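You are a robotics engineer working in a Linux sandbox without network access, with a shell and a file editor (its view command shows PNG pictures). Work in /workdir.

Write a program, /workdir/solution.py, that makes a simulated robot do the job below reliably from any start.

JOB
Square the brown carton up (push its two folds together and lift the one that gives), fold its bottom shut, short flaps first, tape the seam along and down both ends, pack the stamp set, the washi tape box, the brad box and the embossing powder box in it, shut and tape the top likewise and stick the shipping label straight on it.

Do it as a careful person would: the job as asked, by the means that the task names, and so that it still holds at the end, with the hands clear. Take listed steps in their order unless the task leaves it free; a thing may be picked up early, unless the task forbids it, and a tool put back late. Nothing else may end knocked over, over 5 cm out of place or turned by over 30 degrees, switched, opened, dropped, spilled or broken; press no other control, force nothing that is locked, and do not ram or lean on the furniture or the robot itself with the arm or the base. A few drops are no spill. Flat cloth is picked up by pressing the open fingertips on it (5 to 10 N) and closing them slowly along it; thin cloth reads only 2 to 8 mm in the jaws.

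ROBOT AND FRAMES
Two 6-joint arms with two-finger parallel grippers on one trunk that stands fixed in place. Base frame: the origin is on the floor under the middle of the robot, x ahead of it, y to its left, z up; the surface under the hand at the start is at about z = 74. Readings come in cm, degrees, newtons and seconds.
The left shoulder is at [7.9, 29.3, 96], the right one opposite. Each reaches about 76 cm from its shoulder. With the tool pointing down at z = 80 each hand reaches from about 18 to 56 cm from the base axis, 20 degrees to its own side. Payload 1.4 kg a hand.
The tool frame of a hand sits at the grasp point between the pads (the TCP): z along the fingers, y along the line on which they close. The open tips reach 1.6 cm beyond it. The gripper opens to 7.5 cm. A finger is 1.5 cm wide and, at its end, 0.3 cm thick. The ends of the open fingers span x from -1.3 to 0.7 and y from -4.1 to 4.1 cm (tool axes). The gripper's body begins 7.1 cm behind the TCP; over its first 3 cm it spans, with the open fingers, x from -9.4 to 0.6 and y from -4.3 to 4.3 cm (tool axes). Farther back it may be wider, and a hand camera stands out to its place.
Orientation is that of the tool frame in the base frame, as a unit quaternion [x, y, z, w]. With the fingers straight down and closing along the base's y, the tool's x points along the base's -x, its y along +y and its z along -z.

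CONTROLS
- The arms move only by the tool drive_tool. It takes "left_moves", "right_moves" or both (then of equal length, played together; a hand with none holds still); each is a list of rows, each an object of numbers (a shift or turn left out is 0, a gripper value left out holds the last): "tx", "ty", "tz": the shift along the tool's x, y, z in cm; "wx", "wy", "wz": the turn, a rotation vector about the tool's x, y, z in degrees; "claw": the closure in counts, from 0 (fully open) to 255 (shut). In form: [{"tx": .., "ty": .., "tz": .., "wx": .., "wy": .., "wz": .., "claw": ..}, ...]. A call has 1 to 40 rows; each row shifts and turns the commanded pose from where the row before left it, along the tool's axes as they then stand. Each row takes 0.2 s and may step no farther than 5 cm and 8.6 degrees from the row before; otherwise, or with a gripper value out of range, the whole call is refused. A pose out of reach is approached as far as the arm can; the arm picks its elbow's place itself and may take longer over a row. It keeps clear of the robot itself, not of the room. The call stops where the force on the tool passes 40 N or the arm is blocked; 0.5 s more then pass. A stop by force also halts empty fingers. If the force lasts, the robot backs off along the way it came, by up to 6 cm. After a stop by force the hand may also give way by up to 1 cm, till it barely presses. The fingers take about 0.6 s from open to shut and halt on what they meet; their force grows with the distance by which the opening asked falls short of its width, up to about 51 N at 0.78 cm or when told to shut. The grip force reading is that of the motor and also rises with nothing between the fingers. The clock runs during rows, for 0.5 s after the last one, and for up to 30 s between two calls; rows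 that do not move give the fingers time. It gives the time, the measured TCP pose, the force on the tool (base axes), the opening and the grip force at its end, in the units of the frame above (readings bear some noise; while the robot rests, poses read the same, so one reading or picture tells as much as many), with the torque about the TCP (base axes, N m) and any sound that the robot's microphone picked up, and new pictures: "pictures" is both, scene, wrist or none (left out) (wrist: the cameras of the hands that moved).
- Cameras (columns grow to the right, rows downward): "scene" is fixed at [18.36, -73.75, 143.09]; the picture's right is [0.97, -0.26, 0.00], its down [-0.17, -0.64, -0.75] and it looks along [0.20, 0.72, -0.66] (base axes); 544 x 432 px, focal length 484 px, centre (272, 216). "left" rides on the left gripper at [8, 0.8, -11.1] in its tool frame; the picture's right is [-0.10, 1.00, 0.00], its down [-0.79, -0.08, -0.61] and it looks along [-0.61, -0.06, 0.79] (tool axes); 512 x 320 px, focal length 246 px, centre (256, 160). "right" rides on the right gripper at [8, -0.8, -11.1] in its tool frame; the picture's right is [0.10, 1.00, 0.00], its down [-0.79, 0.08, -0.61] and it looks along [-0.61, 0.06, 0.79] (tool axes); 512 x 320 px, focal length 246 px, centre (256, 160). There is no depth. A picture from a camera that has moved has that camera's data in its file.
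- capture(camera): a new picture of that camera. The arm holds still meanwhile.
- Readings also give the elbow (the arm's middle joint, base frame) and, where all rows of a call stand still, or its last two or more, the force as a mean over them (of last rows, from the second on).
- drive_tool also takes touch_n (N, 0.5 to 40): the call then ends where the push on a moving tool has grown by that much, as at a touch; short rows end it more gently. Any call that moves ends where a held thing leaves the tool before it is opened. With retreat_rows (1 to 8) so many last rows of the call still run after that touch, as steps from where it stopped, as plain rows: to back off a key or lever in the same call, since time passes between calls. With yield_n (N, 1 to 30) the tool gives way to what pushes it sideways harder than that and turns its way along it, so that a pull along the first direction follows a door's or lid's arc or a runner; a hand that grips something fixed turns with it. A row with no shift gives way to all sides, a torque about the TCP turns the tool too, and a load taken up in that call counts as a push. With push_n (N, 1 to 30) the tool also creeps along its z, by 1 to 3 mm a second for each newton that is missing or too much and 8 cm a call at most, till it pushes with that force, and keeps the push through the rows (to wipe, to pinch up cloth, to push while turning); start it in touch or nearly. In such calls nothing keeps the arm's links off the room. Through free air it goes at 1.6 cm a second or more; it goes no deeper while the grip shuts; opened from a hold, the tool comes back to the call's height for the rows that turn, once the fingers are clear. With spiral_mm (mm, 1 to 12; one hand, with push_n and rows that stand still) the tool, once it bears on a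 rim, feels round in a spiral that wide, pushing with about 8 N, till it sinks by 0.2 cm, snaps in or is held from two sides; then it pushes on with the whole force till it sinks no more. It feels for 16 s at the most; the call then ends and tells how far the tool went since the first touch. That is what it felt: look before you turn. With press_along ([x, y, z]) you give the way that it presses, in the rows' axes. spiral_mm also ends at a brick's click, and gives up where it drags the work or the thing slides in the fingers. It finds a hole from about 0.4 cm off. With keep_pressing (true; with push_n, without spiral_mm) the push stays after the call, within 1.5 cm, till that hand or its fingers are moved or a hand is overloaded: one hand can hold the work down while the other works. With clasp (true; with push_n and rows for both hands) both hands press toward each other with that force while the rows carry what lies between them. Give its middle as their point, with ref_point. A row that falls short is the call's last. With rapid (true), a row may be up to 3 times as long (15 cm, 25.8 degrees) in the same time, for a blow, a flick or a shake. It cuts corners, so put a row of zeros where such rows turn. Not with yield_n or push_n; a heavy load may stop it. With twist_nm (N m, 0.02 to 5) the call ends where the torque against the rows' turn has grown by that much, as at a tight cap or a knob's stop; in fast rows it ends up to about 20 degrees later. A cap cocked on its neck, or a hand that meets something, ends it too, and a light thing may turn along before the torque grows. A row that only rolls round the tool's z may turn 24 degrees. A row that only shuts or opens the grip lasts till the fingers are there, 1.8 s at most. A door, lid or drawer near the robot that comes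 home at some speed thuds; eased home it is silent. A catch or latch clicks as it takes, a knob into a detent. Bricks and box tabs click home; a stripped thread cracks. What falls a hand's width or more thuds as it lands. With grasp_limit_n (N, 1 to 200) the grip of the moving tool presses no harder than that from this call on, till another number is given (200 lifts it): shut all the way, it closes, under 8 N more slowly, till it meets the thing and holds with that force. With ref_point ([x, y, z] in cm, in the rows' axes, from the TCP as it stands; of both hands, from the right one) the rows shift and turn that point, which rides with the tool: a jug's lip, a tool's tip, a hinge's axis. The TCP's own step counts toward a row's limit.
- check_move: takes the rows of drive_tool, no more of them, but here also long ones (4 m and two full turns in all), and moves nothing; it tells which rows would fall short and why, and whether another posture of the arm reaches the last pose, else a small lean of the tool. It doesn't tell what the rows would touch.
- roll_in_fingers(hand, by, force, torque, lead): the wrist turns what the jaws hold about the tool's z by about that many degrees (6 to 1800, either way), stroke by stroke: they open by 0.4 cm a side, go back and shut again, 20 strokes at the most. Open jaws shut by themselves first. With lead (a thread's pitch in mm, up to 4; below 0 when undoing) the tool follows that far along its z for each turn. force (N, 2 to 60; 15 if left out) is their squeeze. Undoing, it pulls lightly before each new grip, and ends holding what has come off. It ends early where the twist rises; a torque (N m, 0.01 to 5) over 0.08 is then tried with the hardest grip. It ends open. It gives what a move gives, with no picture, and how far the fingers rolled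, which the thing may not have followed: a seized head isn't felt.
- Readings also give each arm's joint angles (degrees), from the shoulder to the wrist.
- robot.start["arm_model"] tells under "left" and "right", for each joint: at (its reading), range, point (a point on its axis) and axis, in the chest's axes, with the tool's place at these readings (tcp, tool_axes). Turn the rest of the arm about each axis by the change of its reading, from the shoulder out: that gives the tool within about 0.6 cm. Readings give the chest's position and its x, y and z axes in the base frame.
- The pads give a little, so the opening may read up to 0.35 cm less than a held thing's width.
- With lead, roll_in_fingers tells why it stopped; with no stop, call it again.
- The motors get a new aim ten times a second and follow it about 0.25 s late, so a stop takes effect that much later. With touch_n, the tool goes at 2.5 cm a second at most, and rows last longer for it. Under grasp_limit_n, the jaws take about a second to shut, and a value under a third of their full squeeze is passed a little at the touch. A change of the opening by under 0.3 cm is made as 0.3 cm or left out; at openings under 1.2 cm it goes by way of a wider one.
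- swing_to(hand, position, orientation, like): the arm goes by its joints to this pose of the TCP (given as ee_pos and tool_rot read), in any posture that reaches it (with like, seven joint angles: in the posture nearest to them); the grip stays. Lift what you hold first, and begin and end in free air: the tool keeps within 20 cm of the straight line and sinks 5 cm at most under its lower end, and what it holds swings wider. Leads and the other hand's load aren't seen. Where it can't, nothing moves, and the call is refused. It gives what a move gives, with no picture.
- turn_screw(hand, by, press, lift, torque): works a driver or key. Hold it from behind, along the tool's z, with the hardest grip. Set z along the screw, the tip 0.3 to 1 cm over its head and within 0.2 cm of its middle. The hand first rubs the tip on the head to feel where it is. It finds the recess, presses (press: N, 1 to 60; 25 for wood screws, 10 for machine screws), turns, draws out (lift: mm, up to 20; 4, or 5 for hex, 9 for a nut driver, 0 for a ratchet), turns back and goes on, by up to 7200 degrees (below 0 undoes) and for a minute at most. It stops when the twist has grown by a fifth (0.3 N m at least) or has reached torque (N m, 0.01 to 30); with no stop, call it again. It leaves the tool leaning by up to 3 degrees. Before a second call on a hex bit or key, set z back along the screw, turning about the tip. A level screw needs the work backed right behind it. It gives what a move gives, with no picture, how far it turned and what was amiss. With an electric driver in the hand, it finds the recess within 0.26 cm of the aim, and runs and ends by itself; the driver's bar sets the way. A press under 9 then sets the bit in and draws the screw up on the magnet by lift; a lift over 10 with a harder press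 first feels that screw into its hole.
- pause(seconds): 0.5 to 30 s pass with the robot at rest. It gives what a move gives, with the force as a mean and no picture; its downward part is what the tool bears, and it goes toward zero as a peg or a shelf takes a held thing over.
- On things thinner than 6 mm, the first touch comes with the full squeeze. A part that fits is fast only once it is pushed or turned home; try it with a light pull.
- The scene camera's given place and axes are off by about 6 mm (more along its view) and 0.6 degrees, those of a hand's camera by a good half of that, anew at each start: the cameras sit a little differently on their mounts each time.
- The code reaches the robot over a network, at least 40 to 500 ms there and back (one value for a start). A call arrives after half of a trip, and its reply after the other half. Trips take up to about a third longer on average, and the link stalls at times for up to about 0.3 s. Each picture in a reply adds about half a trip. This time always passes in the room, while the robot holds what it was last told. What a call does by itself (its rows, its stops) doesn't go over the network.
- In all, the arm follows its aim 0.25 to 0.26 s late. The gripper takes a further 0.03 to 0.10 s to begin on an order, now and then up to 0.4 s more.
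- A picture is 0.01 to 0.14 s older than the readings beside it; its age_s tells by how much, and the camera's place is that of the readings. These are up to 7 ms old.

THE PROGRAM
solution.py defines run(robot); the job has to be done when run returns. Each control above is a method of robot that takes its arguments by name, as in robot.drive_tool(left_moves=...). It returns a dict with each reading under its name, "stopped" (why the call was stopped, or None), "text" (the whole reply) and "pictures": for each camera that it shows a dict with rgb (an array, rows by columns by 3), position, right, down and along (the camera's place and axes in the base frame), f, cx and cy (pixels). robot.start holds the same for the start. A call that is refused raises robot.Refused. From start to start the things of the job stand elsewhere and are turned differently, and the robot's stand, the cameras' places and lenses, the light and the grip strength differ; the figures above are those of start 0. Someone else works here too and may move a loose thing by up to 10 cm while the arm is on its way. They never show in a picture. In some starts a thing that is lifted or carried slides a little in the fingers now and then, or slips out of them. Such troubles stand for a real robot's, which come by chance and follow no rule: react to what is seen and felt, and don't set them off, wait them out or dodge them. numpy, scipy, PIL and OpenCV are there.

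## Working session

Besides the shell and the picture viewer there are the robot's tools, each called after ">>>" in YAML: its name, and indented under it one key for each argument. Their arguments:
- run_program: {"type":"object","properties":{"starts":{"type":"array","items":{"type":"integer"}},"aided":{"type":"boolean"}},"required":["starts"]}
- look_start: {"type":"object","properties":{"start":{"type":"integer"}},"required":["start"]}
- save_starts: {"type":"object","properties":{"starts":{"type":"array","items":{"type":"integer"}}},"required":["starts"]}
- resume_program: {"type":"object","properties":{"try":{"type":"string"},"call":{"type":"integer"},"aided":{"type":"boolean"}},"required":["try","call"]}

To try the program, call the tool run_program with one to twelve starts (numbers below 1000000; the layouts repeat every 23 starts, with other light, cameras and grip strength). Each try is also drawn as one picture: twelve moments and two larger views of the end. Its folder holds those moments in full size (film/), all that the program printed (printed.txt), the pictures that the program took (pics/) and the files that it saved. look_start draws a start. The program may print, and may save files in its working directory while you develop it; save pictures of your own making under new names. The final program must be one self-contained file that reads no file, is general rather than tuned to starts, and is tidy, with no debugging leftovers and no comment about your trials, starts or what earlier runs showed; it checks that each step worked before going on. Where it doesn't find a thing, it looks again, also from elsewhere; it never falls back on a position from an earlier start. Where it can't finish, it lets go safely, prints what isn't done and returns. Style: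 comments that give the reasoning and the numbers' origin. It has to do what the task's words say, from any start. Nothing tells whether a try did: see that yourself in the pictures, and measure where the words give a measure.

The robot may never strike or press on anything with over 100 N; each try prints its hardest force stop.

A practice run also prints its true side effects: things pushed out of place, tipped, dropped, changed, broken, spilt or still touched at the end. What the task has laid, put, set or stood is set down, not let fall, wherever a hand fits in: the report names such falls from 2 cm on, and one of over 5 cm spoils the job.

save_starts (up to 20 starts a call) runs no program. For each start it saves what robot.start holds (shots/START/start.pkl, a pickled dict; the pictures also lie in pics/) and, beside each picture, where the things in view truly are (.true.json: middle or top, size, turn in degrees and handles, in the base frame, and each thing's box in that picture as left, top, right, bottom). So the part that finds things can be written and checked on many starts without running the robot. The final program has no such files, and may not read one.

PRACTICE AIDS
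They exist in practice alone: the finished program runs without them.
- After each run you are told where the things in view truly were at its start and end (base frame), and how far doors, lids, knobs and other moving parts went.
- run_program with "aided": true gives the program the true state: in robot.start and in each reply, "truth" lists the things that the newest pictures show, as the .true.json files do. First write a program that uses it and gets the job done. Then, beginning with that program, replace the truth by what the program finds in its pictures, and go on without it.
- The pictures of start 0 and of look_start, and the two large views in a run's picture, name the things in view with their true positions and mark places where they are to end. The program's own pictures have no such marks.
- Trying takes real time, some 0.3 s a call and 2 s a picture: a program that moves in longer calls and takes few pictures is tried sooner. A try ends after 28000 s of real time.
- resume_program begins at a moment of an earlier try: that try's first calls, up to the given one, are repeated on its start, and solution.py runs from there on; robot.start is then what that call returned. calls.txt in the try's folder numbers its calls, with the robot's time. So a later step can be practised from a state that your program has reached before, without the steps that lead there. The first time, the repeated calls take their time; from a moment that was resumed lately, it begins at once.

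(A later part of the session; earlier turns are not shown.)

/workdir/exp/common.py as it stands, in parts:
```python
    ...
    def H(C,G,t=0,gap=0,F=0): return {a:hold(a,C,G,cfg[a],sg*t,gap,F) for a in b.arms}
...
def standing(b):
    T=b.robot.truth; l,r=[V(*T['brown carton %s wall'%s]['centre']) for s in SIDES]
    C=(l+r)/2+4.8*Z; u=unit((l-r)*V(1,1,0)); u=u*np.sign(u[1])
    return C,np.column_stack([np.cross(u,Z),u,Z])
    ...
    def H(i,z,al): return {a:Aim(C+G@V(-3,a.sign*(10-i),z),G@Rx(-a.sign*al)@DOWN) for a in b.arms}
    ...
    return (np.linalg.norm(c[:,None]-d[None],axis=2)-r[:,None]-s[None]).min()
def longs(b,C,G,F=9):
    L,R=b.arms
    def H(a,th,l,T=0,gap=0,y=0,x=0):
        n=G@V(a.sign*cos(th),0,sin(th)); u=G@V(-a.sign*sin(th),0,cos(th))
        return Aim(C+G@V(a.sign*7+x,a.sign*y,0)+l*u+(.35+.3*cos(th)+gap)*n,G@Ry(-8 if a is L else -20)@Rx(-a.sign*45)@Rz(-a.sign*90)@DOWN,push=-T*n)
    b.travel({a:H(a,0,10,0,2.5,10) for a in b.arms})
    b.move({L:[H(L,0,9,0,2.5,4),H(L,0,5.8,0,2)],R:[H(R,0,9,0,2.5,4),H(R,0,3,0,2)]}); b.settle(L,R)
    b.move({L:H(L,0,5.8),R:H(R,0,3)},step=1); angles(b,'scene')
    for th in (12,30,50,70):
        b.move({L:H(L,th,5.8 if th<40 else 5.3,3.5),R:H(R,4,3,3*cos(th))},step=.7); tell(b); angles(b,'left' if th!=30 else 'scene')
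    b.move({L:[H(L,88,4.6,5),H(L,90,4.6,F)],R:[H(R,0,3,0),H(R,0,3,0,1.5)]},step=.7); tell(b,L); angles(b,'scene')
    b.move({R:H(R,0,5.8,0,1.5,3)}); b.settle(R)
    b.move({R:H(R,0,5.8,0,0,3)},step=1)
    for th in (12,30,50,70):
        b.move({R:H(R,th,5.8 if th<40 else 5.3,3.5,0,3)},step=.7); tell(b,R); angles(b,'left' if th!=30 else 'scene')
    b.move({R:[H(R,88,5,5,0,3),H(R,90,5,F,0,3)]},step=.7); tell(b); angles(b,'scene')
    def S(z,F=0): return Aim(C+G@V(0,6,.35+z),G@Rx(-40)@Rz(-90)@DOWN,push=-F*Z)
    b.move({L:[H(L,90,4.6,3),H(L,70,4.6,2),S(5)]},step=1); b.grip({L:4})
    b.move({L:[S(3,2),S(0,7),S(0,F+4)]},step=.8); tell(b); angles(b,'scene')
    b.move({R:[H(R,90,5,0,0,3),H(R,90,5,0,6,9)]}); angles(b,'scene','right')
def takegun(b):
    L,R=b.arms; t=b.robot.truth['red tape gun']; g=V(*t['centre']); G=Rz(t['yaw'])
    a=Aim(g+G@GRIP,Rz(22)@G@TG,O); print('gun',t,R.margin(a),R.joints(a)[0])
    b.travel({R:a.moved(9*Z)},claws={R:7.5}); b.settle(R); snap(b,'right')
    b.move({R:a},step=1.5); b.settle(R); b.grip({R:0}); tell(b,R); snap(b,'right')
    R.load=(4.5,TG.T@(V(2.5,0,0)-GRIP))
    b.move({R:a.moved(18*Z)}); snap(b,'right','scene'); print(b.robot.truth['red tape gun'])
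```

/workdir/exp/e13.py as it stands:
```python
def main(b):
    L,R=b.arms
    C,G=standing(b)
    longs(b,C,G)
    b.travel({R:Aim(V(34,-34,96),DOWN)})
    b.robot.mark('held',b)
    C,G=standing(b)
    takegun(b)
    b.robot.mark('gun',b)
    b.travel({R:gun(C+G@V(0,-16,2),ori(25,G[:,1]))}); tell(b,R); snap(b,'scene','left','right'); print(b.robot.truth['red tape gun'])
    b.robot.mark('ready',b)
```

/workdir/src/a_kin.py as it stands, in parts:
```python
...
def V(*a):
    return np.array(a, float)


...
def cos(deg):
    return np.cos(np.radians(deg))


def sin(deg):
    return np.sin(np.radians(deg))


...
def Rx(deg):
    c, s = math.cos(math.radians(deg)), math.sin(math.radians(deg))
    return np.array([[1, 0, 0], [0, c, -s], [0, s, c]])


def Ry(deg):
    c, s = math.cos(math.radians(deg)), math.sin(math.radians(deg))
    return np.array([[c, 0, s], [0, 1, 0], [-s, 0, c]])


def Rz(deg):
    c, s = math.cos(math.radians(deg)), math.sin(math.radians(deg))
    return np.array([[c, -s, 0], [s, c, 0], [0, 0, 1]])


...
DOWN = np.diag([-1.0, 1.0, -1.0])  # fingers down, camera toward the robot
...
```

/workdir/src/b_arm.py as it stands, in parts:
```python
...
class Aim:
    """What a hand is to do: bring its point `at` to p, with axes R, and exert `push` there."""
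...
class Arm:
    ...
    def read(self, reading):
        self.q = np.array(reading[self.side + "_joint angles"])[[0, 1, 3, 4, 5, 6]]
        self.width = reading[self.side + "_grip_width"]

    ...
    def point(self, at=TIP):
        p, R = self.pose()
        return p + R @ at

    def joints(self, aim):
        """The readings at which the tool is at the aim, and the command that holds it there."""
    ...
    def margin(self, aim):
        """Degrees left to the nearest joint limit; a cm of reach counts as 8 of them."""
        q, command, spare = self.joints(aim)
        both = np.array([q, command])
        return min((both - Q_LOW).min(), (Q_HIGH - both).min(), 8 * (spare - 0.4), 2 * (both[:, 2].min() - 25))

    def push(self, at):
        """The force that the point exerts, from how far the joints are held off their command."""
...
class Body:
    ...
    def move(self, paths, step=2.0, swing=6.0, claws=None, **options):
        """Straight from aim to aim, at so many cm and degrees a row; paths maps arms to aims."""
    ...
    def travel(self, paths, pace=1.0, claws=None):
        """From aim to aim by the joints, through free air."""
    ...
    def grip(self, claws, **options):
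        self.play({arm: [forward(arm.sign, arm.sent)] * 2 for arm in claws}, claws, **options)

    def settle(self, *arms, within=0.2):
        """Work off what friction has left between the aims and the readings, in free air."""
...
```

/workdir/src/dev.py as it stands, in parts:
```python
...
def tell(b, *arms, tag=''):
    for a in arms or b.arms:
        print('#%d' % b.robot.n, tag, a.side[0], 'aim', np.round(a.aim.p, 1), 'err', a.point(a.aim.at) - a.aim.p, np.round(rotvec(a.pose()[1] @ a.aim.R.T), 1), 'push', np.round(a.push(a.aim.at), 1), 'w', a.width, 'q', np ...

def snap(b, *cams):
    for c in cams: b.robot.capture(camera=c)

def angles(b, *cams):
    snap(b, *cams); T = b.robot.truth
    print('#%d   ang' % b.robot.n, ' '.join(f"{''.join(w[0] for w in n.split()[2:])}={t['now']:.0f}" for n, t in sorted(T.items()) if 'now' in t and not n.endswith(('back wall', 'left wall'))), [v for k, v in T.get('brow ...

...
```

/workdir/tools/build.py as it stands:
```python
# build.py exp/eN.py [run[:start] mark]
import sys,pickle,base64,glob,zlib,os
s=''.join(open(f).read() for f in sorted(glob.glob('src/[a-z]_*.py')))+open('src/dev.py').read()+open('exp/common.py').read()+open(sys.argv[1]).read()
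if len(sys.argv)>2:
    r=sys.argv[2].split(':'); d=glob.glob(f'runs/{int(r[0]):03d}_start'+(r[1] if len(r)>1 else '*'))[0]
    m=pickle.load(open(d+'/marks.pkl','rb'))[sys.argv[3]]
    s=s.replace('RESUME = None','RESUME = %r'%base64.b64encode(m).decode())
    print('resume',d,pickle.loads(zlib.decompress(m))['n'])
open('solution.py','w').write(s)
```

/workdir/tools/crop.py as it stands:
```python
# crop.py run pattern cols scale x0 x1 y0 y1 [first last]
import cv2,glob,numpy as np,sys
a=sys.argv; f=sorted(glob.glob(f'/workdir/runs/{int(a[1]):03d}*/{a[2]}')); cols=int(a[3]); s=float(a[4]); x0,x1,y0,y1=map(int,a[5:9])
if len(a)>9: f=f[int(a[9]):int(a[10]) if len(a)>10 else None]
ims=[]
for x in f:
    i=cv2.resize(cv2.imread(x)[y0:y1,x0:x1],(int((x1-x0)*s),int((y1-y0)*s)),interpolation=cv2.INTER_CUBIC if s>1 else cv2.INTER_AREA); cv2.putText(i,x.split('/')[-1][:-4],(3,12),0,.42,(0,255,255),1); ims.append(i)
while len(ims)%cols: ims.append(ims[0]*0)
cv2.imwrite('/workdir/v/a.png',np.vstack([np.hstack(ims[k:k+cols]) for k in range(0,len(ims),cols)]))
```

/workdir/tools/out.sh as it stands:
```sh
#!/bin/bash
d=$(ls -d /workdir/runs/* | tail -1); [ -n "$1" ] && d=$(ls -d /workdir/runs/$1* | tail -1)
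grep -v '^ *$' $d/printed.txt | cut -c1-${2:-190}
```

>>> resume_program:
  try: "037_start13"
  call: 79
  aided: true

```text
start 13: the program ran to its end; ended at 236 s after 50 calls; force stops 0; side effects: tape gun is still touched; picture: runs/042_start13/film.png
truly, at the start (base frame, cm): brown carton middle [36.8, -6.3, 74.2], turned -91.0 degrees; stamp set middle [31.6, 10.8, 75.5], turned -42.0 degrees; brown carton inside top [32.6, -6.2, 81.3], turned -91.0 degrees; washi tape box middle [28.4, 20.3, 75.9], turned 1.0 degrees; brad box middle [46.5, 8.0, 75.2], turned 86.0 degrees; embossing powder box middle [46.3, 18.0, 75.7], turned 12.0 degrees; shipping label middle [56.2, 17.2, 81.5], turned -87.0 degrees; brown carton left bottom flap middle [28.9, -3.1, 74.8], turned to 0.0 degrees (shut 90.0, open 0.0); brown carton front bottom flap middle [28.4, -6.1, 74.2], turned to 0.0 degrees (shut 90.0, open 0.0); brown carton back bottom flap middle [28.1, -20.1, 75.1], turned to 0.0 degrees (shut 90.0, open 0.0); brown carton left wall middle [36.9, -3.3, 74.8], turned to 2.0 degrees (shut 90.0, open 0.0); brown carton right bottom flap middle [28.4, -23.1, 74.4], turned to -0.0 degrees (shut 90.0, open 0.0); brown carton back wall middle [36.5, -20.3, 75.1], turned to 178.0 degrees (shut 90.0, open 0.0); brown carton right wall middle [36.4, -23.3, 74.4], turned to 2.0 degrees (shut 90.0, open 0.0); brown carton left top flap middle [44.9, -3.5, 74.8], turned to 0.0 degrees (shut 90.0, open 0.0); brown carton front top flap middle [45.2, -6.5, 74.2], turned to 0.0 degrees (shut 90.0, open 0.0)
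truly, at the end (base frame, cm): brown carton middle [20.5, -14.2, 85.9], turned -67.0 degrees; embossing powder box middle [46.3, 18.0, 75.7], turned 12.0 degrees; shipping label middle [56.2, 17.2, 81.5], turned -87.0 degrees; red tape gun middle [38.1, -35.9, 104.3], turned 107.0 degrees; brown carton back wall middle [34.0, -9.1, 85.9], turned to 92.8 degrees (shut 90.0, open 0.0); brown carton left wall middle [23.3, -2.3, 85.9], turned to 87.2 degrees (shut 90.0, open 0.0); brown carton left bottom flap middle [24.5, -5.6, 89.7], turned to 99.7 degrees (shut 90.0, open 0.0); brown carton back bottom flap middle [33.1, -9.5, 94.1], turned to 15.6 degrees (shut 90.0, open 0.0); brown carton back top flap middle [34.0, -9.1, 77.5], turned to -0.5 degrees (shut 90.0, open 0.0); brown carton left top flap middle [23.3, -2.3, 77.9], turned to 1.2 degrees (shut 90.0, open 0.0); brown carton front bottom flap middle [23.0, -13.1, 93.0], turned to 49.5 degrees (shut 90.0, open 0.0); brown carton right bottom flap middle [30.0, -17.7, 89.7], turned to 100.0 degrees (shut 90.0, open 0.0); brown carton right wall middle [31.2, -21.0, 85.9], turned to 87.2 degrees (shut 90.0, open 0.0); brown carton front top flap middle [20.6, -14.1, 77.5], turned to 0.7 degrees (shut 90.0, open 0.0); brown carton right top flap middle [31.2, -21.0, 77.9], turned to -0.0 degrees (shut 90.0, open 0.0); label feeder middle [58.8, 17.3, 77.7], turned -87.0 degrees
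truly, parts that move: brown carton left bottom flap turns from 90 (shut) to 0 (open) degrees: 0 at the start, 0 to 99.9 on the way, 99.7 at the end; brown carton front bottom flap turns from 90 (shut) to 0 (open) degrees: 0 at the start, -1.4 to 90.6 on the way, 49.5 at the end; brown carton back bottom flap turns from 90 (shut) to 0 (open) degrees: 0 at the start, -1.4 to 34.1 on the way, 15.6 at the end; brown carton left wall turns from 90 (shut) to 0 (open) degrees: 2 at the start, 2 to 90 on the way, 87.2 at the end; brown carton right bottom flap turns from 90 (shut) to 0 (open) degrees: -0 at the start, -0 to 115.8 on the way, 100 at the end; brown carton back wall turns from 90 (shut) to 0 (open) degrees: 178 at the start, 90 to 178 on the way, 92.8 at the end; brown carton right wall turns from 90 (shut) to 0 (open) degrees: 2 at the start, 2 to 90 on the way, 87.2 at the end; brown carton left top flap turns from 90 (shut) to 0 (open) degrees: 0 at the start, 0 to 1.3 on the way, 1.2 at the end
ng bbf=16 btf=-1 fbf=50 ftf=3 lbf=100 ltf=1 rbf=101 rtf=-0 rw=87 [[20.4, -14.3, 85.9], -69.0, 90]
MARK held 115 t 214.6
gun {'name': 'red tape gun', 'centre': [42.4, -41.9, 76.9], 'size': [30.7, 12.5, 5.8], 'yaw': 10.0, 'tilt': 0, 'foot_top_z': [74.0, 79.8], 'handles': [[33.5, -45.2, 76.9]]} 8.277742738828593 [-36.79  32.66 124.04  21.86  73.26 109.72]
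#121  r aim [ 37.  -44.6  76.5] err [ 0.3  -0.27  0.09] [-0.4 -0.8 -0.3] push [-0.6  0.4 -0.2] w 2.18 q [-37  33 124  21  73 110]
{'name': 'red tape gun', 'centre': [41.1, -39.8, 95.1], 'size': [30.7, 12.5, 5.8], 'yaw': 33.0, 'tilt': 0, 'foot_top_z': [92.1, 98.0], 'handles': [[34.2, -46.3, 95.1]]}
MARK gun 125 t 228.1
#126  r aim [ 33.  -26.9  92.7] err [0.03 0.1  0.17] [ 0.1 -0.2 -0.2] push [-0.4 -0.2 -0.2] w 2.18 q [-34 -12 113  32  33  -9]
{'name': 'red tape gun', 'centre': [38.1, -35.9, 104.3], 'size': [30.7, 12.5, 5.8], 'yaw': 107.0, 'tilt': 91, 'foot_top_z': [87.6, 120.9], 'handles': [[38.7, -38.1, 113.5]]}
MARK ready 129 t 234.3
```

```bash
cd /workdir && tools/out.sh 042 130 | head -36; python tools/crop.py 42 'pics/*scene.png' 5 .9 150 450 60 380
```

```text
#85   ang bbf=2 btf=0 fbf=2 ftf=1 lbf=100 ltf=1 rbf=99 rtf=-0 rw=87 [[28.7, -10.5, 85.9], -89.0, 90]
#86  l aim [ 42.3 -11.   96.5] err [ 0.06  0.59 -0.47] [0.7 0.9 0.3] push [-3.3 -1.3 -1.6] w 0.0 q [ 43  30  75  34  61 -40]
#86  r aim [ 28.4 -10.5  93.7] err [-0.09  0.04 -0.3 ] [-0.4  0.5 -0.2] push [ 1.7 -2.   2.8] w 0.0 q [ 27 -20 138  28  60 -60]
#87   ang bbf=13 btf=0 fbf=3 ftf=0 lbf=100 ltf=1 rbf=99 rtf=-0 rw=87 [[29.0, -10.6, 85.9], -85.0, 90]
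#88  l aim [ 40.5 -11.   96. ] err [ 1.03  0.51 -0.18] [ 0.3 -1.   0.7] push [-4.1 -1.2 -2.6] w 0.0 q [ 44  27  81  29  63 -40]
#88  r aim [ 28.4 -10.5  93.7] err [-0.2   0.01 -0.31] [-0.6  0.9 -0. ] push [ 2.1 -1.3  2.2] w 0.0 q [ 27 -20 138  28  60 -60]
#89   ang bbf=19 btf=0 fbf=3 ftf=0 lbf=100 ltf=1 rbf=99 rtf=-0 rw=87 [[28.9, -10.6, 85.9], -85.0, 90]
#90  l aim [ 39.1 -10.9  94.5] err [1.84 0.33 1.02] [-0.9 -3.   1.5] push [-3.6 -2.3 -5.2] w 0.0 q [ 45  24  86  23  65 -39]
#90  r aim [ 28.4 -10.5  93.7] err [-0.31  0.02 -0.38] [-0.6  1.   0.1] push [ 1.5 -1.4  2.3] w 0.0 q [ 27 -20 138  28  60 -60]
#91   ang bbf=24 btf=0 fbf=3 ftf=1 lbf=100 ltf=1 rbf=99 rtf=-0 rw=87 [[28.8, -10.6, 85.9], -85.0, 90]
#92  l aim [ 38.  -10.9  92.9] err [2.54 0.05 1.88] [-2.  -5.3  2.1] push [-3.6 -1.9 -6. ] w 0.0 q [ 46  22  92  17  66 -38]
#92  r aim [ 28.4 -10.5  93.7] err [-0.53  0.01 -0.51] [-0.5  1.7  0.4] push [ 1.4 -0.9  1.6] w 0.0 q [ 27 -20 138  29  59 -60]
#93   ang bbf=30 btf=-1 fbf=3 ftf=3 lbf=100 ltf=1 rbf=99 rtf=-0 rw=87 [[28.7, -10.6, 85.9], -85.0, 90]
#94  l aim [ 38.2 -10.9  91. ] err [2.25 0.67 0.73] [ 0.1 -3.7  2.8] push [ -2.1  -2.3 -10.4] w 0.0 q [ 46  24  95  15  67 -38]
#95   ang bbf=33 btf=-3 fbf=2 ftf=4 lbf=100 ltf=1 rbf=99 rtf=-0 rw=87 [[27.3, -10.9, 85.9], -83.0, 90]
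#98  r aim [ 29.3 -13.6  96.5] err [-0.85  0.26 -0.32] [0.2 2.  0.3] push [ 4.1 -1.6  0.9] w 0.0 q [ 19 -21 132  41  54 -67]
#99   ang bbf=34 btf=0 fbf=12 ftf=1 lbf=100 ltf=1 rbf=99 rtf=-0 rw=88 [[27.8, -11.1, 85.9], -83.0, 90]
#100  r aim [ 31.1 -13.6  96. ] err [-1.25  0.44 -0.27] [0.7 2.8 0.9] push [ 4.8 -1.2 -1.2] w 0.0 q [ 18 -17 130  40  52 -69]
#101   ang bbf=34 btf=1 fbf=26 ftf=0 lbf=100 ltf=1 rbf=99 rtf=-0 rw=87 [[28.0, -11.1, 85.9], -82.0, 90]
#102  r aim [ 32.5 -13.7  94.5] err [-0.99  0.66  0.08] [1.2 2.1 1. ] push [ 3.9 -1.4 -2.7] w 0.0 q [ 17 -13 130  36  52 -70]
#103   ang bbf=34 btf=1 fbf=49 ftf=0 lbf=100 ltf=1 rbf=99 rtf=-0 rw=87 [[28.0, -11.1, 85.9], -82.0, 90]
#104  r aim [ 33.6 -13.7  92.9] err [-1.09  0.79 -0.04] [1.3 2.  1.4] push [ 2.2 -2.5 -2. ] w 0.0 q [ 16  -9 132  31  51 -71]
#105   ang bbf=34 btf=1 fbf=71 ftf=0 lbf=100 ltf=1 rbf=99 rtf=-0 rw=87 [[28.0, -11.1, 85.9], -82.0, 90]
#106  l aim [ 38.2 -10.9  91. ] err [2.84 0.75 0.77] [ 0.2 -4.8  3.9] push [-3.2 -1.9 -9.5] w 0.0 q [ 46  24  95  14  68 -37]
#106  r aim [ 33.7 -13.7  91. ] err [0.27 0.16 0.13] [-0.3 -0.6  0.1] push [-1.2 -1.6 -6.6] w 0.0 q [ 16  -7 134  25  54 -71]
#107   ang bbf=34 btf=0 fbf=91 ftf=1 lbf=100 ltf=1 rbf=99 rtf=-0 rw=87 [[27.9, -11.1, 85.9], -82.0, 90]
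#110  l aim [36.1 -4.8 91. ] err [-2.29  4.24 -5.36] [11.5  6.4  1.8] push [-0.6  0.2 -0.4] w 3.99 q [ 42  23 102  34  64 -40]
#110  r aim [ 33.7 -13.7  91. ] err [-1.92 -1.38 -2.74] [-4.5  6.1 -1.5] push [-0.8 -0.6 -1. ] w 0.0 q [ 16  -5 135  30  56 -71]
#111   ang bbf=15 btf=-2 fbf=70 ftf=3 lbf=100 ltf=1 rbf=116 rtf=-0 rw=87 [[19.7, -13.7, 85.9], -74.0, 90]
#114   ang bbf=16 btf=-1 fbf=50 ftf=3 lbf=100 ltf=1 rbf=101 rtf=-0 rw=87 [[20.4, -14.3, 85.9], -69.0, 90]
MARK held 115 t 214.6
gun {'name': 'red tape gun', 'centre': [42.4, -41.9, 76.9], 'size': [30.7, 12.5, 5.8], 'yaw': 10.0, 'tilt': 0, 'foot_top_z': [74.0
#121  r aim [ 37.  -44.6  76.5] err [ 0.3  -0.27  0.09] [-0.4 -0.8 -0.3] push [-0.6  0.4 -0.2] w 2.18 q [-37  33 124  21  73 110]
{'name': 'red tape gun', 'centre': [41.1, -39.8, 95.1], 'size': [30.7, 12.5, 5.8], 'yaw': 33.0, 'tilt': 0, 'foot_top_z': [92.1, 98
MARK gun 125 t 228.1
#126  r aim [ 33.  -26.9  92.7] err [0.03 0.1  0.17] [ 0.1 -0.2 -0.2] push [-0.4 -0.2 -0.2] w 2.18 q [-34 -12 113  32  33  -9]
```

View /workdir/v/a.png

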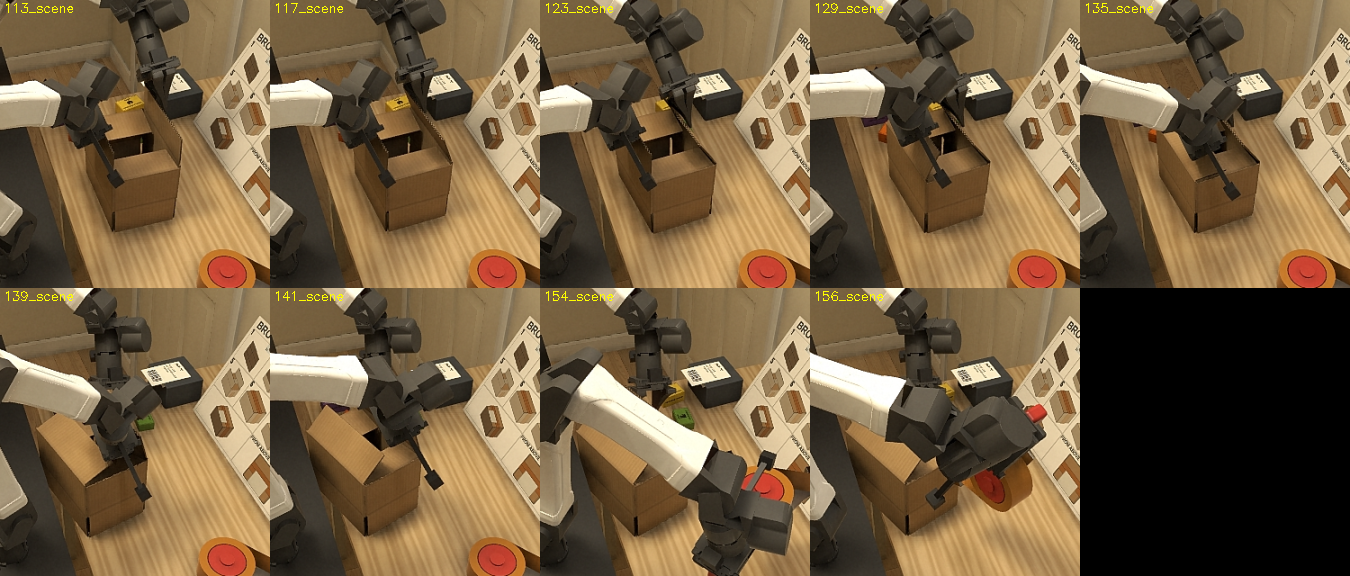

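```bash
cd /workdir && python - <<'E'
s=open('exp/common.py').read()
s=s.replace("b.move({L:H(L,th,5.8 if th<40 else 5.3,3.5),R:H(R,4,3,3*cos(th))},step=.7); tell(b); angles(b,'left' if th!=30 else 'scene')","b.move({L:H(L,th,6 if th<40 else 5.6,6,0,-.7),R:H(R,3,3,4*cos(th))},step=.7); tell(b,L); angles(b,'left' if th!=30 else 'scene')")
s=s.replace("b.move({L:[H(L,88,4.6,5),H(L,90,4.6,F)]","b.move({L:[H(L,88,4.8,7),H(L,90,4.6,F)]")
s=s.replace("b.move({R:H(R,th,5.8 if th<40 else 5.3,3.5,0,3)},step=.7); tell(b,R); angles(b,'left' if th!=30 else 'scene')","b.move({R:H(R,th,6 if th<40 else 5.6,5,0,3)},step=.7)")
s=s.replace("b.move({L:[H(L,90,4.6,3),H(L,70,4.6,2),S(5)]},step=1); b.grip({L:4})\n    b.move({L:[S(3,2),S(0,7),S(0,F+4)]},step=.8); tell(b); angles(b,'scene')",
"b.move({L:[H(L,90,4.6,3),H(L,70,4.6,2),H(L,45,5,0,1),S(7)]},step=1); b.grip({L:6}); angles(b,'scene')\n    b.move({L:[S(3,2),S(0,7),S(0,F+4)]},step=.8); tell(b); angles(b,'scene'); b.grip({L:3.5})")
s=s.replace("print('gun',t,R.margin(a),R.joints(a)[0])","").replace("; print(b.robot.truth['red tape gun'])","")
open('exp/common.py','w').write(s)
E
python tools/build.py exp/e13.py 37 shorts && python tools/dry.py 13 | grep '!!\|MARK\|apart\|Error' | cut -c1-200
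```

```text
resume runs/037_start13 79
MARK held 117 t 167.2
MARK gun 131 t 167.2
MARK ready 135 t 167.2
```

>>> resume_program:
  try: "037_start13"
  call: 79
  aided: true

```text
start 13: the program ran to its end; ended at 237 s after 48 calls; force stops 0; side effects: tape gun is still touched; order box back bottom is still touched; picture: runs/043_start13/film.png
truly, at the start (base frame, cm): brown carton middle [36.8, -6.3, 74.2], turned -91.0 degrees; stamp set middle [31.6, 10.8, 75.5], turned -42.0 degrees; brown carton inside top [32.6, -6.2, 81.3], turned -91.0 degrees; washi tape box middle [28.4, 20.3, 75.9], turned 1.0 degrees; brad box middle [46.5, 8.0, 75.2], turned 86.0 degrees; embossing powder box middle [46.3, 18.0, 75.7], turned 12.0 degrees; shipping label middle [56.2, 17.2, 81.5], turned -87.0 degrees; brown carton left bottom flap middle [28.9, -3.1, 74.8], turned to 0.0 degrees (shut 90.0, open 0.0); brown carton front bottom flap middle [28.4, -6.1, 74.2], turned to 0.0 degrees (shut 90.0, open 0.0); brown carton back bottom flap middle [28.1, -20.1, 75.1], turned to 0.0 degrees (shut 90.0, open 0.0); brown carton left wall middle [36.9, -3.3, 74.8], turned to 2.0 degrees (shut 90.0, open 0.0); brown carton right bottom flap middle [28.4, -23.1, 74.4], turned to -0.0 degrees (shut 90.0, open 0.0); brown carton back wall middle [36.5, -20.3, 75.1], turned to 178.0 degrees (shut 90.0, open 0.0); brown carton right wall middle [36.4, -23.3, 74.4], turned to 2.0 degrees (shut 90.0, open 0.0); brown carton left top flap middle [44.9, -3.5, 74.8], turned to 0.0 degrees (shut 90.0, open 0.0); brown carton front top flap middle [45.2, -6.5, 74.2], turned to 0.0 degrees (shut 90.0, open 0.0)
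truly, at the end (base frame, cm): brown carton middle [20.8, -14.4, 85.9], turned -68.0 degrees; embossing powder box middle [46.3, 18.0, 75.7], turned 12.0 degrees; shipping label middle [56.2, 17.2, 81.5], turned -87.0 degrees; red tape gun middle [38.4, -36.1, 104.5], turned 114.0 degrees; brown carton left wall middle [23.8, -2.6, 85.9], turned to 87.2 degrees (shut 90.0, open 0.0); brown carton back wall middle [34.4, -9.7, 85.9], turned to 92.8 degrees (shut 90.0, open 0.0); brown carton left bottom flap middle [25.0, -5.9, 89.7], turned to 99.8 degrees (shut 90.0, open 0.0); brown carton back bottom flap middle [33.5, -10.0, 94.2], turned to 15.5 degrees (shut 90.0, open 0.0); brown carton left top flap middle [23.9, -2.6, 77.9], turned to 1.2 degrees (shut 90.0, open 0.0); brown carton back top flap middle [34.4, -9.7, 77.5], turned to 0.4 degrees (shut 90.0, open 0.0); brown carton front bottom flap middle [23.4, -13.3, 92.9], turned to 52.0 degrees (shut 90.0, open 0.0); brown carton right bottom flap middle [30.2, -18.2, 89.7], turned to 100.4 degrees (shut 90.0, open 0.0); brown carton front top flap middle [20.9, -14.4, 77.5], turned to 0.8 degrees (shut 90.0, open 0.0); brown carton right wall middle [31.4, -21.5, 85.9], turned to 87.2 degrees (shut 90.0, open 0.0); brown carton right top flap middle [31.4, -21.5, 77.9], turned to -0.0 degrees (shut 90.0, open 0.0); label feeder middle [58.8, 17.3, 77.7], turned -87.0 degrees
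truly, parts that move: brown carton left bottom flap turns from 90 (shut) to 0 (open) degrees: 0 at the start, 0 to 99.9 on the way, 99.8 at the end; brown carton front bottom flap turns from 90 (shut) to 0 (open) degrees: 0 at the start, -1.4 to 90.8 on the way, 52 at the end; brown carton back bottom flap turns from 90 (shut) to 0 (open) degrees: 0 at the start, -1.4 to 36.4 on the way, 15.5 at the end; brown carton left wall turns from 90 (shut) to 0 (open) degrees: 2 at the start, 2 to 89.4 on the way, 87.2 at the end; brown carton right bottom flap turns from 90 (shut) to 0 (open) degrees: -0 at the start, -0 to 115.1 on the way, 100.4 at the end; brown carton back wall turns from 90 (shut) to 0 (open) degrees: 178 at the start, 90.6 to 178 on the way, 92.8 at the end; brown carton right wall turns from 90 (shut) to 0 (open) degrees: 2 at the start, 2 to 89.4 on the way, 87.2 at the end; brown carton left top flap turns from 90 (shut) to 0 (open) degrees: 0 at the start, 0 to 1.3 on the way, 1.2 at the end
[21.9, -12.6, 85.9], -80.0, 90]
#106  l aim [36.1 -4.8 91. ] err [-2.21  4.38 -5.44] [11.9  6.5  2. ] push [-0.7 -0.2 -0.5] w 5.96 q [ 42  23 102  35  65 -40]
#106  r aim [ 33.7 -13.7  91. ] err [-2.28 -1.42 -2.84] [-4.6  6.8 -1.8] push [-0.7 -0.9 -0.4] w 0.0 q [ 16  -6 136  30  56 -71]
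#107   ang bbf=15 btf=-2 fbf=70 ftf=3 lbf=100 ltf=1 rbf=115 rtf=-0 rw=87 [[19.3, -14.4, 85.9], -73.0, 90]
#111   ang bbf=15 btf=0 fbf=52 ftf=1 lbf=100 ltf=1 rbf=101 rtf=-0 rw=87 [[20.8, -14.4, 85.9], -69.0, 90]
MARK held 112 t 215.7
#119  r aim [ 37.  -44.6  76.5] err [ 0.26 -0.47  0.18] [-0.4 -0.7 -0.3] push [ 0.8  0.9 -2.1] w 2.18 q [-37  33 124  22  73 110]
MARK gun 123 t 230.1
#124  r aim [ 33.5 -27.   92.7] err [-0.05  0.05  0.21] [-0.1 -0.3  0.1] push [ 0.4  0.5 -0.6] w 2.18 q [-33 -11 112  32  33  -9]
{'name': 'red tape gun', 'centre': [38.4, -36.1, 104.5], 'size': [30.7, 12.5, 5.8], 'yaw': 114.0, 'tilt': 89, 'foot_top_z': [87.9, 121.1], 'handles': [[39.4, -38.2, 113.8]]}
MARK ready 127 t 236.2
```

```bash
cd /workdir && tools/out.sh 043 130 | head -22; python tools/crop.py 43 'pics/*scene.png' 5 .9 150 450 60 380
```

```text
#83   ang bbf=2 btf=0 fbf=2 ftf=1 lbf=100 ltf=1 rbf=99 rtf=-0 rw=87 [[28.7, -10.5, 85.9], -89.0, 90]
#84  l aim [ 42.2 -11.7  96.7] err [-0.68  0.63 -0.83] [ 1.3  2.3 -0.4] push [-4.7 -1.4 -1.8] w 0.0 q [ 44  31  73  36  61 -40]
#85   ang bbf=18 btf=0 fbf=4 ftf=0 lbf=100 ltf=1 rbf=99 rtf=-0 rw=87 [[28.8, -10.5, 85.9], -88.0, 89]
#86  l aim [ 40.4 -11.7  96.2] err [ 0.53  0.58 -0.63] [ 1.  -0.2  0.6] push [-6.  -0.5 -2.7] w 0.0 q [ 45  28  80  30  64 -39]
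#87   ang bbf=23 btf=0 fbf=4 ftf=3 lbf=100 ltf=1 rbf=99 rtf=-0 rw=87 [[28.6, -10.6, 85.9], -88.0, 90]
#88  l aim [ 38.9 -11.6  94.7] err [1.53 0.49 0.55] [ 0.1 -2.6  1.5] push [-5.3 -1.8 -5.7] w 0.0 q [ 46  25  85  24  66 -38]
#89   ang bbf=27 btf=0 fbf=4 ftf=4 lbf=100 ltf=1 rbf=99 rtf=-0 rw=87 [[28.5, -10.6, 85.9], -88.0, 90]
#90  l aim [ 37.7 -11.6  93. ] err [2.61 0.27 1.14] [-1.2 -4.8  2.3] push [-4.9 -1.4 -7.1] w 0.0 q [ 47  24  91  17  67 -37]
#91   ang bbf=34 btf=-0 fbf=4 ftf=4 lbf=100 ltf=1 rbf=99 rtf=-0 rw=87 [[28.4, -10.6, 85.9], -88.0, 90]
#92  l aim [ 38.2 -10.9  91. ] err [2.33 0.55 0.6 ] [ 0.1 -4.5  2.4] push [-2.9 -1.  -9. ] w 0.0 q [ 46  24  95  14  67 -38]
#93   ang bbf=36 btf=-3 fbf=2 ftf=4 lbf=100 ltf=1 rbf=99 rtf=-0 rw=88 [[27.3, -10.7, 85.9], -87.0, 90]
#101  l aim [ 38.2 -10.9  91. ] err [3.03 0.56 0.7 ] [ 0.3 -5.9  3.8] push [-4.3 -0.2 -7.7] w 0.0 q [ 46  25  95  13  69 -38]
#101  r aim [ 33.7 -13.7  91. ] err [0.15 0.14 0.1 ] [-0.4 -0.5 -0.2] push [-1.4 -1.8 -6.2] w 0.0 q [ 16  -7 134  25  54 -71]
#102   ang bbf=36 btf=-1 fbf=91 ftf=2 lbf=100 ltf=1 rbf=99 rtf=-0 rw=87 [[28.2, -11.4, 85.9], -83.0, 90]
#105   ang bbf=19 btf=-2 fbf=86 ftf=3 lbf=100 ltf=1 rbf=111 rtf=-0 rw=87 [[21.9, -12.6, 85.9], -80.0, 90]
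#106  l aim [36.1 -4.8 91. ] err [-2.21  4.38 -5.44] [11.9  6.5  2. ] push [-0.7 -0.2 -0.5] w 5.96 q [ 42  23 102  35  65 -40]
#106  r aim [ 33.7 -13.7  91. ] err [-2.28 -1.42 -2.84] [-4.6  6.8 -1.8] push [-0.7 -0.9 -0.4] w 0.0 q [ 16  -6 136  30  56 -71]
#107   ang bbf=15 btf=-2 fbf=70 ftf=3 lbf=100 ltf=1 rbf=115 rtf=-0 rw=87 [[19.3, -14.4, 85.9], -73.0, 90]
#111   ang bbf=15 btf=0 fbf=52 ftf=1 lbf=100 ltf=1 rbf=101 rtf=-0 rw=87 [[20.8, -14.4, 85.9], -69.0, 90]
MARK held 112 t 215.7
#119  r aim [ 37.  -44.6  76.5] err [ 0.26 -0.47  0.18] [-0.4 -0.7 -0.3] push [ 0.8  0.9 -2.1] w 2.18 q [-37  33 124  22  73 110]
MARK gun 123 t 230.1
```

View /workdir/v/a.png

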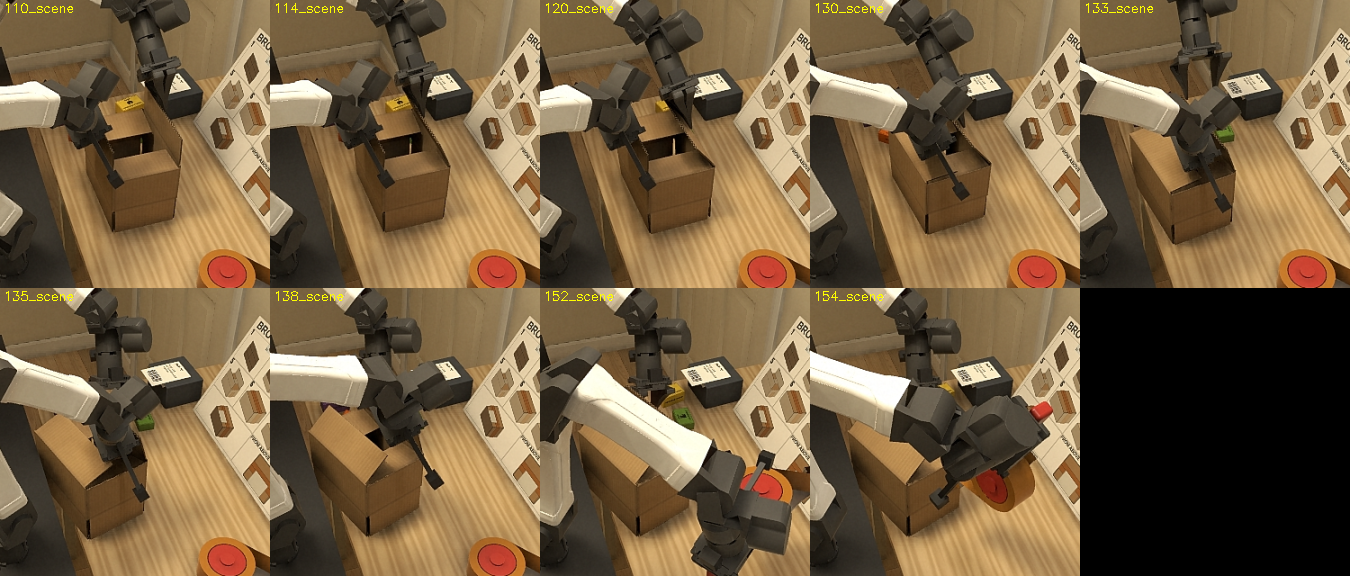

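```bash
cd /workdir && cat > exp/e14.py <<'E'
def main(b):
    L,R=b.arms
    C,G=standing(b)
    def H(a,th,l,T=0,gap=0,y=0,x=0):
        n=G@V(a.sign*cos(th),0,sin(th)); u=G@V(-a.sign*sin(th),0,cos(th))
        return Aim(C+G@V(a.sign*7+x,a.sign*y,0)+l*u+(.35+gap)*n,G@Ry(-5 if a is L else -20)@Rx(-a.sign*40)@Rz(0 if a is L else 90)@DOWN,V(.6,0,1.6) if a is L else V(0,.3,1.6),push=-T*n)
    b.travel({a:H(a,0,10,0,2.5,10) for a in b.arms})
    b.move({L:[H(L,0,9,0,2.5,4),H(L,0,6,0,2)],R:[H(R,0,9,0,2.5,4),H(R,0,3.5,0,2)]}); b.settle(L,R)
    b.move({L:H(L,0,6),R:H(R,0,3.5)},step=1); angles(b,'left')
    th=0; T=3; l=6
    for k in range(14):
        b.move({L:H(L,min(90,th+12),l,T),R:H(R,3,3.5,4*cos(th))},step=.7)
        p=G.T@(L.point(L.aim.at)-C)-V(7,0,0); t=np.degrees(np.arctan2(-p[0],p[2]))+3; r=np.hypot(p[0],p[2])
        print('T',T,'th %.0f r %.1f'%(t,r),'push',L.push(L.aim.at).round(1),R.push(R.aim.at).round(1),b.robot.last['left_contact_force'],end=' '); angles(b,'left')
        if t<th+6: T+=1
        th=t; l+=.7*(6-r)
        if th>84: break
    snap(b,'scene')
E
python tools/build.py exp/e14.py 37 shorts && python tools/dry.py 13 | grep '!!\|MARK\|apart\|Error' | cut -c1-200
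```

```text
resume runs/037_start13 79
```

>>> resume_program:
  try: "037_start13"
  call: 79
  aided: true

```text
start 13: the program ran to its end; ended at 188 s after 20 calls; force stops 0; side effects: order box back bottom is still touched; order box front bottom is still touched; picture: runs/044_start13/film.png
truly, at the start (base frame, cm): brown carton middle [36.8, -6.3, 74.2], turned -91.0 degrees; stamp set middle [31.6, 10.8, 75.5], turned -42.0 degrees; brown carton inside top [32.6, -6.2, 81.3], turned -91.0 degrees; washi tape box middle [28.4, 20.3, 75.9], turned 1.0 degrees; brad box middle [46.5, 8.0, 75.2], turned 86.0 degrees; embossing powder box middle [46.3, 18.0, 75.7], turned 12.0 degrees; shipping label middle [56.2, 17.2, 81.5], turned -87.0 degrees; brown carton left bottom flap middle [28.9, -3.1, 74.8], turned to 0.0 degrees (shut 90.0, open 0.0); brown carton front bottom flap middle [28.4, -6.1, 74.2], turned to 0.0 degrees (shut 90.0, open 0.0); brown carton back bottom flap middle [28.1, -20.1, 75.1], turned to 0.0 degrees (shut 90.0, open 0.0); brown carton left wall middle [36.9, -3.3, 74.8], turned to 2.0 degrees (shut 90.0, open 0.0); brown carton right bottom flap middle [28.4, -23.1, 74.4], turned to -0.0 degrees (shut 90.0, open 0.0); brown carton back wall middle [36.5, -20.3, 75.1], turned to 178.0 degrees (shut 90.0, open 0.0); brown carton right wall middle [36.4, -23.3, 74.4], turned to 2.0 degrees (shut 90.0, open 0.0); brown carton left top flap middle [44.9, -3.5, 74.8], turned to 0.0 degrees (shut 90.0, open 0.0); brown carton front top flap middle [45.2, -6.5, 74.2], turned to 0.0 degrees (shut 90.0, open 0.0)
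truly, at the end (base frame, cm): brown carton middle [29.3, -10.5, 85.9], turned -88.0 degrees; stamp set middle [31.6, 10.8, 75.5], turned -42.0 degrees; brown carton inside top [36.5, -10.3, 90.1], turned -88.0 degrees; washi tape box middle [28.4, 20.3, 75.9], turned 1.0 degrees; brad box middle [46.5, 8.0, 75.2], turned 86.0 degrees; embossing powder box middle [46.3, 18.0, 75.7], turned 12.0 degrees; shipping label middle [56.2, 17.2, 81.5], turned -87.0 degrees; brown carton front bottom flap middle [29.5, -10.5, 94.3], turned to 3.5 degrees (shut 90.0, open 0.0); brown carton back bottom flap middle [40.1, -10.8, 90.7], turned to 90.6 degrees (shut 90.0, open 0.0); brown carton left bottom flap middle [36.1, -3.9, 89.7], turned to 99.8 degrees (shut 90.0, open 0.0); brown carton right bottom flap middle [36.9, -17.2, 89.8], turned to 98.7 degrees (shut 90.0, open 0.0); brown carton back wall middle [43.7, -10.6, 85.9], turned to 92.8 degrees (shut 90.0, open 0.0); brown carton left wall middle [36.1, -0.4, 85.9], turned to 87.2 degrees (shut 90.0, open 0.0); brown carton right wall middle [36.9, -20.8, 85.9], turned to 87.2 degrees (shut 90.0, open 0.0); brown carton back top flap middle [43.6, -10.6, 77.5], turned to 1.0 degrees (shut 90.0, open 0.0); brown carton left top flap middle [36.1, -0.5, 77.9], turned to 1.3 degrees (shut 90.0, open 0.0)
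truly, parts that move: brown carton left bottom flap turns from 90 (shut) to 0 (open) degrees: 0 at the start, 0 to 99.9 on the way, 99.8 at the end; brown carton front bottom flap turns from 90 (shut) to 0 (open) degrees: 0 at the start, -1.4 to 7.3 on the way, 3.5 at the end; brown carton back bottom flap turns from 90 (shut) to 0 (open) degrees: 0 at the start, -1.4 to 90.6 on the way, 90.6 at the end; brown carton left wall turns from 90 (shut) to 0 (open) degrees: 2 at the start, 2 to 88.8 on the way, 87.2 at the end; brown carton right bottom flap turns from 90 (shut) to 0 (open) degrees: -0 at the start, -0 to 98.7 on the way, 98.7 at the end; brown carton back wall turns from 90 (shut) to 0 (open) degrees: 178 at the start, 91.2 to 178 on the way, 92.8 at the end; brown carton right wall turns from 90 (shut) to 0 (open) degrees: 2 at the start, 2 to 88.8 on the way, 87.2 at the end; brown carton left top flap turns from 90 (shut) to 0 (open) degrees: 0 at the start, 0 to 1.3 on the way, 1.3 at the end
-1.   1.6] [7.8, -1.1, 1.1] #88   ang bbf=14 btf=0 fbf=7 ftf=0 lbf=100 ltf=1 rbf=99 rtf=-0 rw=87 [[29.3, -10.5, 85.9], -88.0, 90]
T 5 th 16 r 5.7 push [-6.  -0.9 -3. ] [ 3.3 -1.   1.6] [7.7, -0.7, 1.4] #90   ang bbf=17 btf=0 fbf=7 ftf=0 lbf=100 ltf=1 rbf=99 rtf=-0 rw=87 [[29.3, -10.5, 85.9], -88.0, 90]
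T 6 th 31 r 6.0 push [-6.  -0.1 -2.5] [ 3.2 -0.9  1.5] [2.2, 1.5, 0.3] #92   ang bbf=31 btf=0 fbf=7 ftf=1 lbf=100 ltf=1 rbf=99 rtf=-0 rw=87 [[29.2, -10.5, 85.9], -88.0, 90]
T 6 th 51 r 6.2 push [-4.5  0.5 -2.7] [ 3.  -0.8  1.5] [6.1, -1.0, 3.4] #94   ang bbf=52 btf=0 fbf=7 ftf=1 lbf=100 ltf=1 rbf=99 rtf=-0 rw=87 [[29.2, -10.5, 85.9], -88.0, 90]
T 6 th 75 r 6.2 push [-2.8  0.3 -3.6] [ 2.4 -0.5  1.2] [5.3, -2.2, 3.0] #96   ang bbf=73 btf=1 fbf=5 ftf=0 lbf=100 ltf=1 rbf=99 rtf=-0 rw=87 [[29.3, -10.5, 85.9], -88.0, 90]
T 6 th 95 r 6.1 push [-0.9 -0.8 -5.1] [ 1.2 -0.9  1.5] [3.4, -1.3, 4.8] #98   ang bbf=91 btf=1 fbf=4 ftf=0 lbf=100 ltf=1 rbf=99 rtf=-0 rw=87 [[29.3, -10.5, 85.9], -88.0, 90]
```

```bash
cd /workdir && tools/out.sh 044 170 | sed 's/btf.*rw/ rw/' | head -22; python tools/crop.py 44 'pics/*left.png' 4 .65 0 512 0 320
```

```text
#84   ang bbf=2  rw=87 [[29.2, -10.4, 85.9], -90.0, 90]
T 3 th 5 r 5.6 push [-4.1 -0.6 -1.9] [ 3.2 -1.   1.7] [9.2, -3.3, 0.0] #86   ang bbf=10  rw=87 [[29.4, -10.5, 85.9], -89.0, 9
T 4 th 11 r 5.7 push [-5.2 -0.9 -3. ] [ 3.2 -1.   1.6] [7.8, -1.1, 1.1] #88   ang bbf=14  rw=87 [[29.3, -10.5, 85.9], -88.0, 
T 5 th 16 r 5.7 push [-6.  -0.9 -3. ] [ 3.3 -1.   1.6] [7.7, -0.7, 1.4] #90   ang bbf=17  rw=87 [[29.3, -10.5, 85.9], -88.0, 
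T 6 th 31 r 6.0 push [-6.  -0.1 -2.5] [ 3.2 -0.9  1.5] [2.2, 1.5, 0.3] #92   ang bbf=31  rw=87 [[29.2, -10.5, 85.9], -88.0, 9
T 6 th 51 r 6.2 push [-4.5  0.5 -2.7] [ 3.  -0.8  1.5] [6.1, -1.0, 3.4] #94   ang bbf=52  rw=87 [[29.2, -10.5, 85.9], -88.0, 
T 6 th 75 r 6.2 push [-2.8  0.3 -3.6] [ 2.4 -0.5  1.2] [5.3, -2.2, 3.0] #96   ang bbf=73  rw=87 [[29.3, -10.5, 85.9], -88.0, 
T 6 th 95 r 6.1 push [-0.9 -0.8 -5.1] [ 1.2 -0.9  1.5] [3.4, -1.3, 4.8] #98   ang bbf=91  rw=87 [[29.3, -10.5, 85.9], -88.0, 
```

View /workdir/v/a.png

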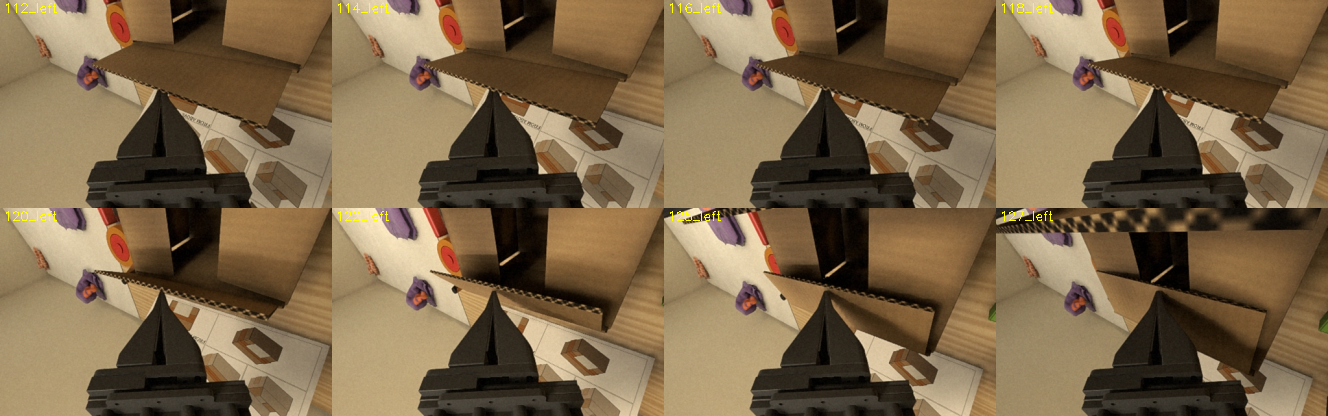

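```bash
cd /workdir && python - <<'E'
s=open('exp/common.py').read()
i,j=s.index('def longs('),s.index('def takegun')
s=s[:i]+'''def longs(b,C,G,F=9):
    L,R=b.arms
    def H(a,th,l,T=0,gap=0,y=0):
        n=G@V(a.sign*cos(th),0,sin(th)); u=G@V(-a.sign*sin(th),0,cos(th))
        return Aim(C+G@V(a.sign*7,a.sign*y,0)+l*u+(.35+gap)*n,G@Ry(-5 if a is L else -20)@Rx(-a.sign*40)@Rz(0 if a is L else 90)@DOWN,V(.6,0,1.6) if a is L else V(0,.3,1.6),push=-T*n)
    def fold(a,y,other):
        th=0; T=5; l=6
        for k in range(14):
            b.move({a:H(a,min(90,th+12),l,T,0,y),**other(th)},step=.7)
            p=G.T@(a.point(a.aim.at)-C)*V(a.sign,1,1)-V(7,0,0); t=np.degrees(np.arctan2(-p[0],p[2]))+3; r=np.hypot(p[0],p[2])
            if t<th+6: T+=1
            th=t; l+=.7*((6 if th<50 else 5)-r)
            if th>84: break
        print(a.side,k,T)
        b.move({a:H(a,90,4.6,F,0,y),**other(90)},step=.7); angles(b,'scene')
    b.travel({a:H(a,0,10,0,2.5,10) for a in b.arms})
    b.move({L:[H(L,0,9,0,2.5,4),H(L,0,6,0,2)],R:[H(R,0,9,0,2.5,4),H(R,0,3.5,0,2)]}); b.settle(L,R)
    b.move({L:H(L,0,6),R:H(R,0,3.5)},step=1)
    fold(L,0,lambda th:{R:H(R,3*cos(th),3.5,4*cos(th))})
    b.move({R:[H(R,0,3.5,0,1.5),H(R,0,6,0,1.5,4)]}); b.settle(R)
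    b.move({R:H(R,0,6,0,0,4)},step=1)
    fold(R,4,lambda th:{})
    def S(z,F=0): return Aim(C+G@V(0,6,.35+z),G@Rx(-40)@Rz(-90)@DOWN,V(.6,0,1.6),push=-F*Z)
    b.move({L:[H(L,90,4.6,3),H(L,70,4.6,2),H(L,45,5,0,1),H(L,20,8,0,0,5)]},step=1); b.move({L:S(6.5)},claws={L:6.5}); angles(b,'scene')
    b.move({L:[S(3,3),S(0,9),S(0,F+5)]},step=.8); b.grip({L:3.5}); tell(b); angles(b,'scene')
    b.move({R:[H(R,90,5,0,0,4),H(R,90,5,0,6,9)]}); angles(b,'scene','right')
'''+s[j:]
open('exp/common.py','w').write(s)
E
python tools/build.py exp/e13.py 37 shorts && python tools/dry.py 13 | grep '!!\|MARK\|apart\|Error' | cut -c1-200
```

```text
resume runs/037_start13 79
MARK held 109 t 167.2
MARK gun 123 t 167.2
MARK ready 127 t 167.2
```

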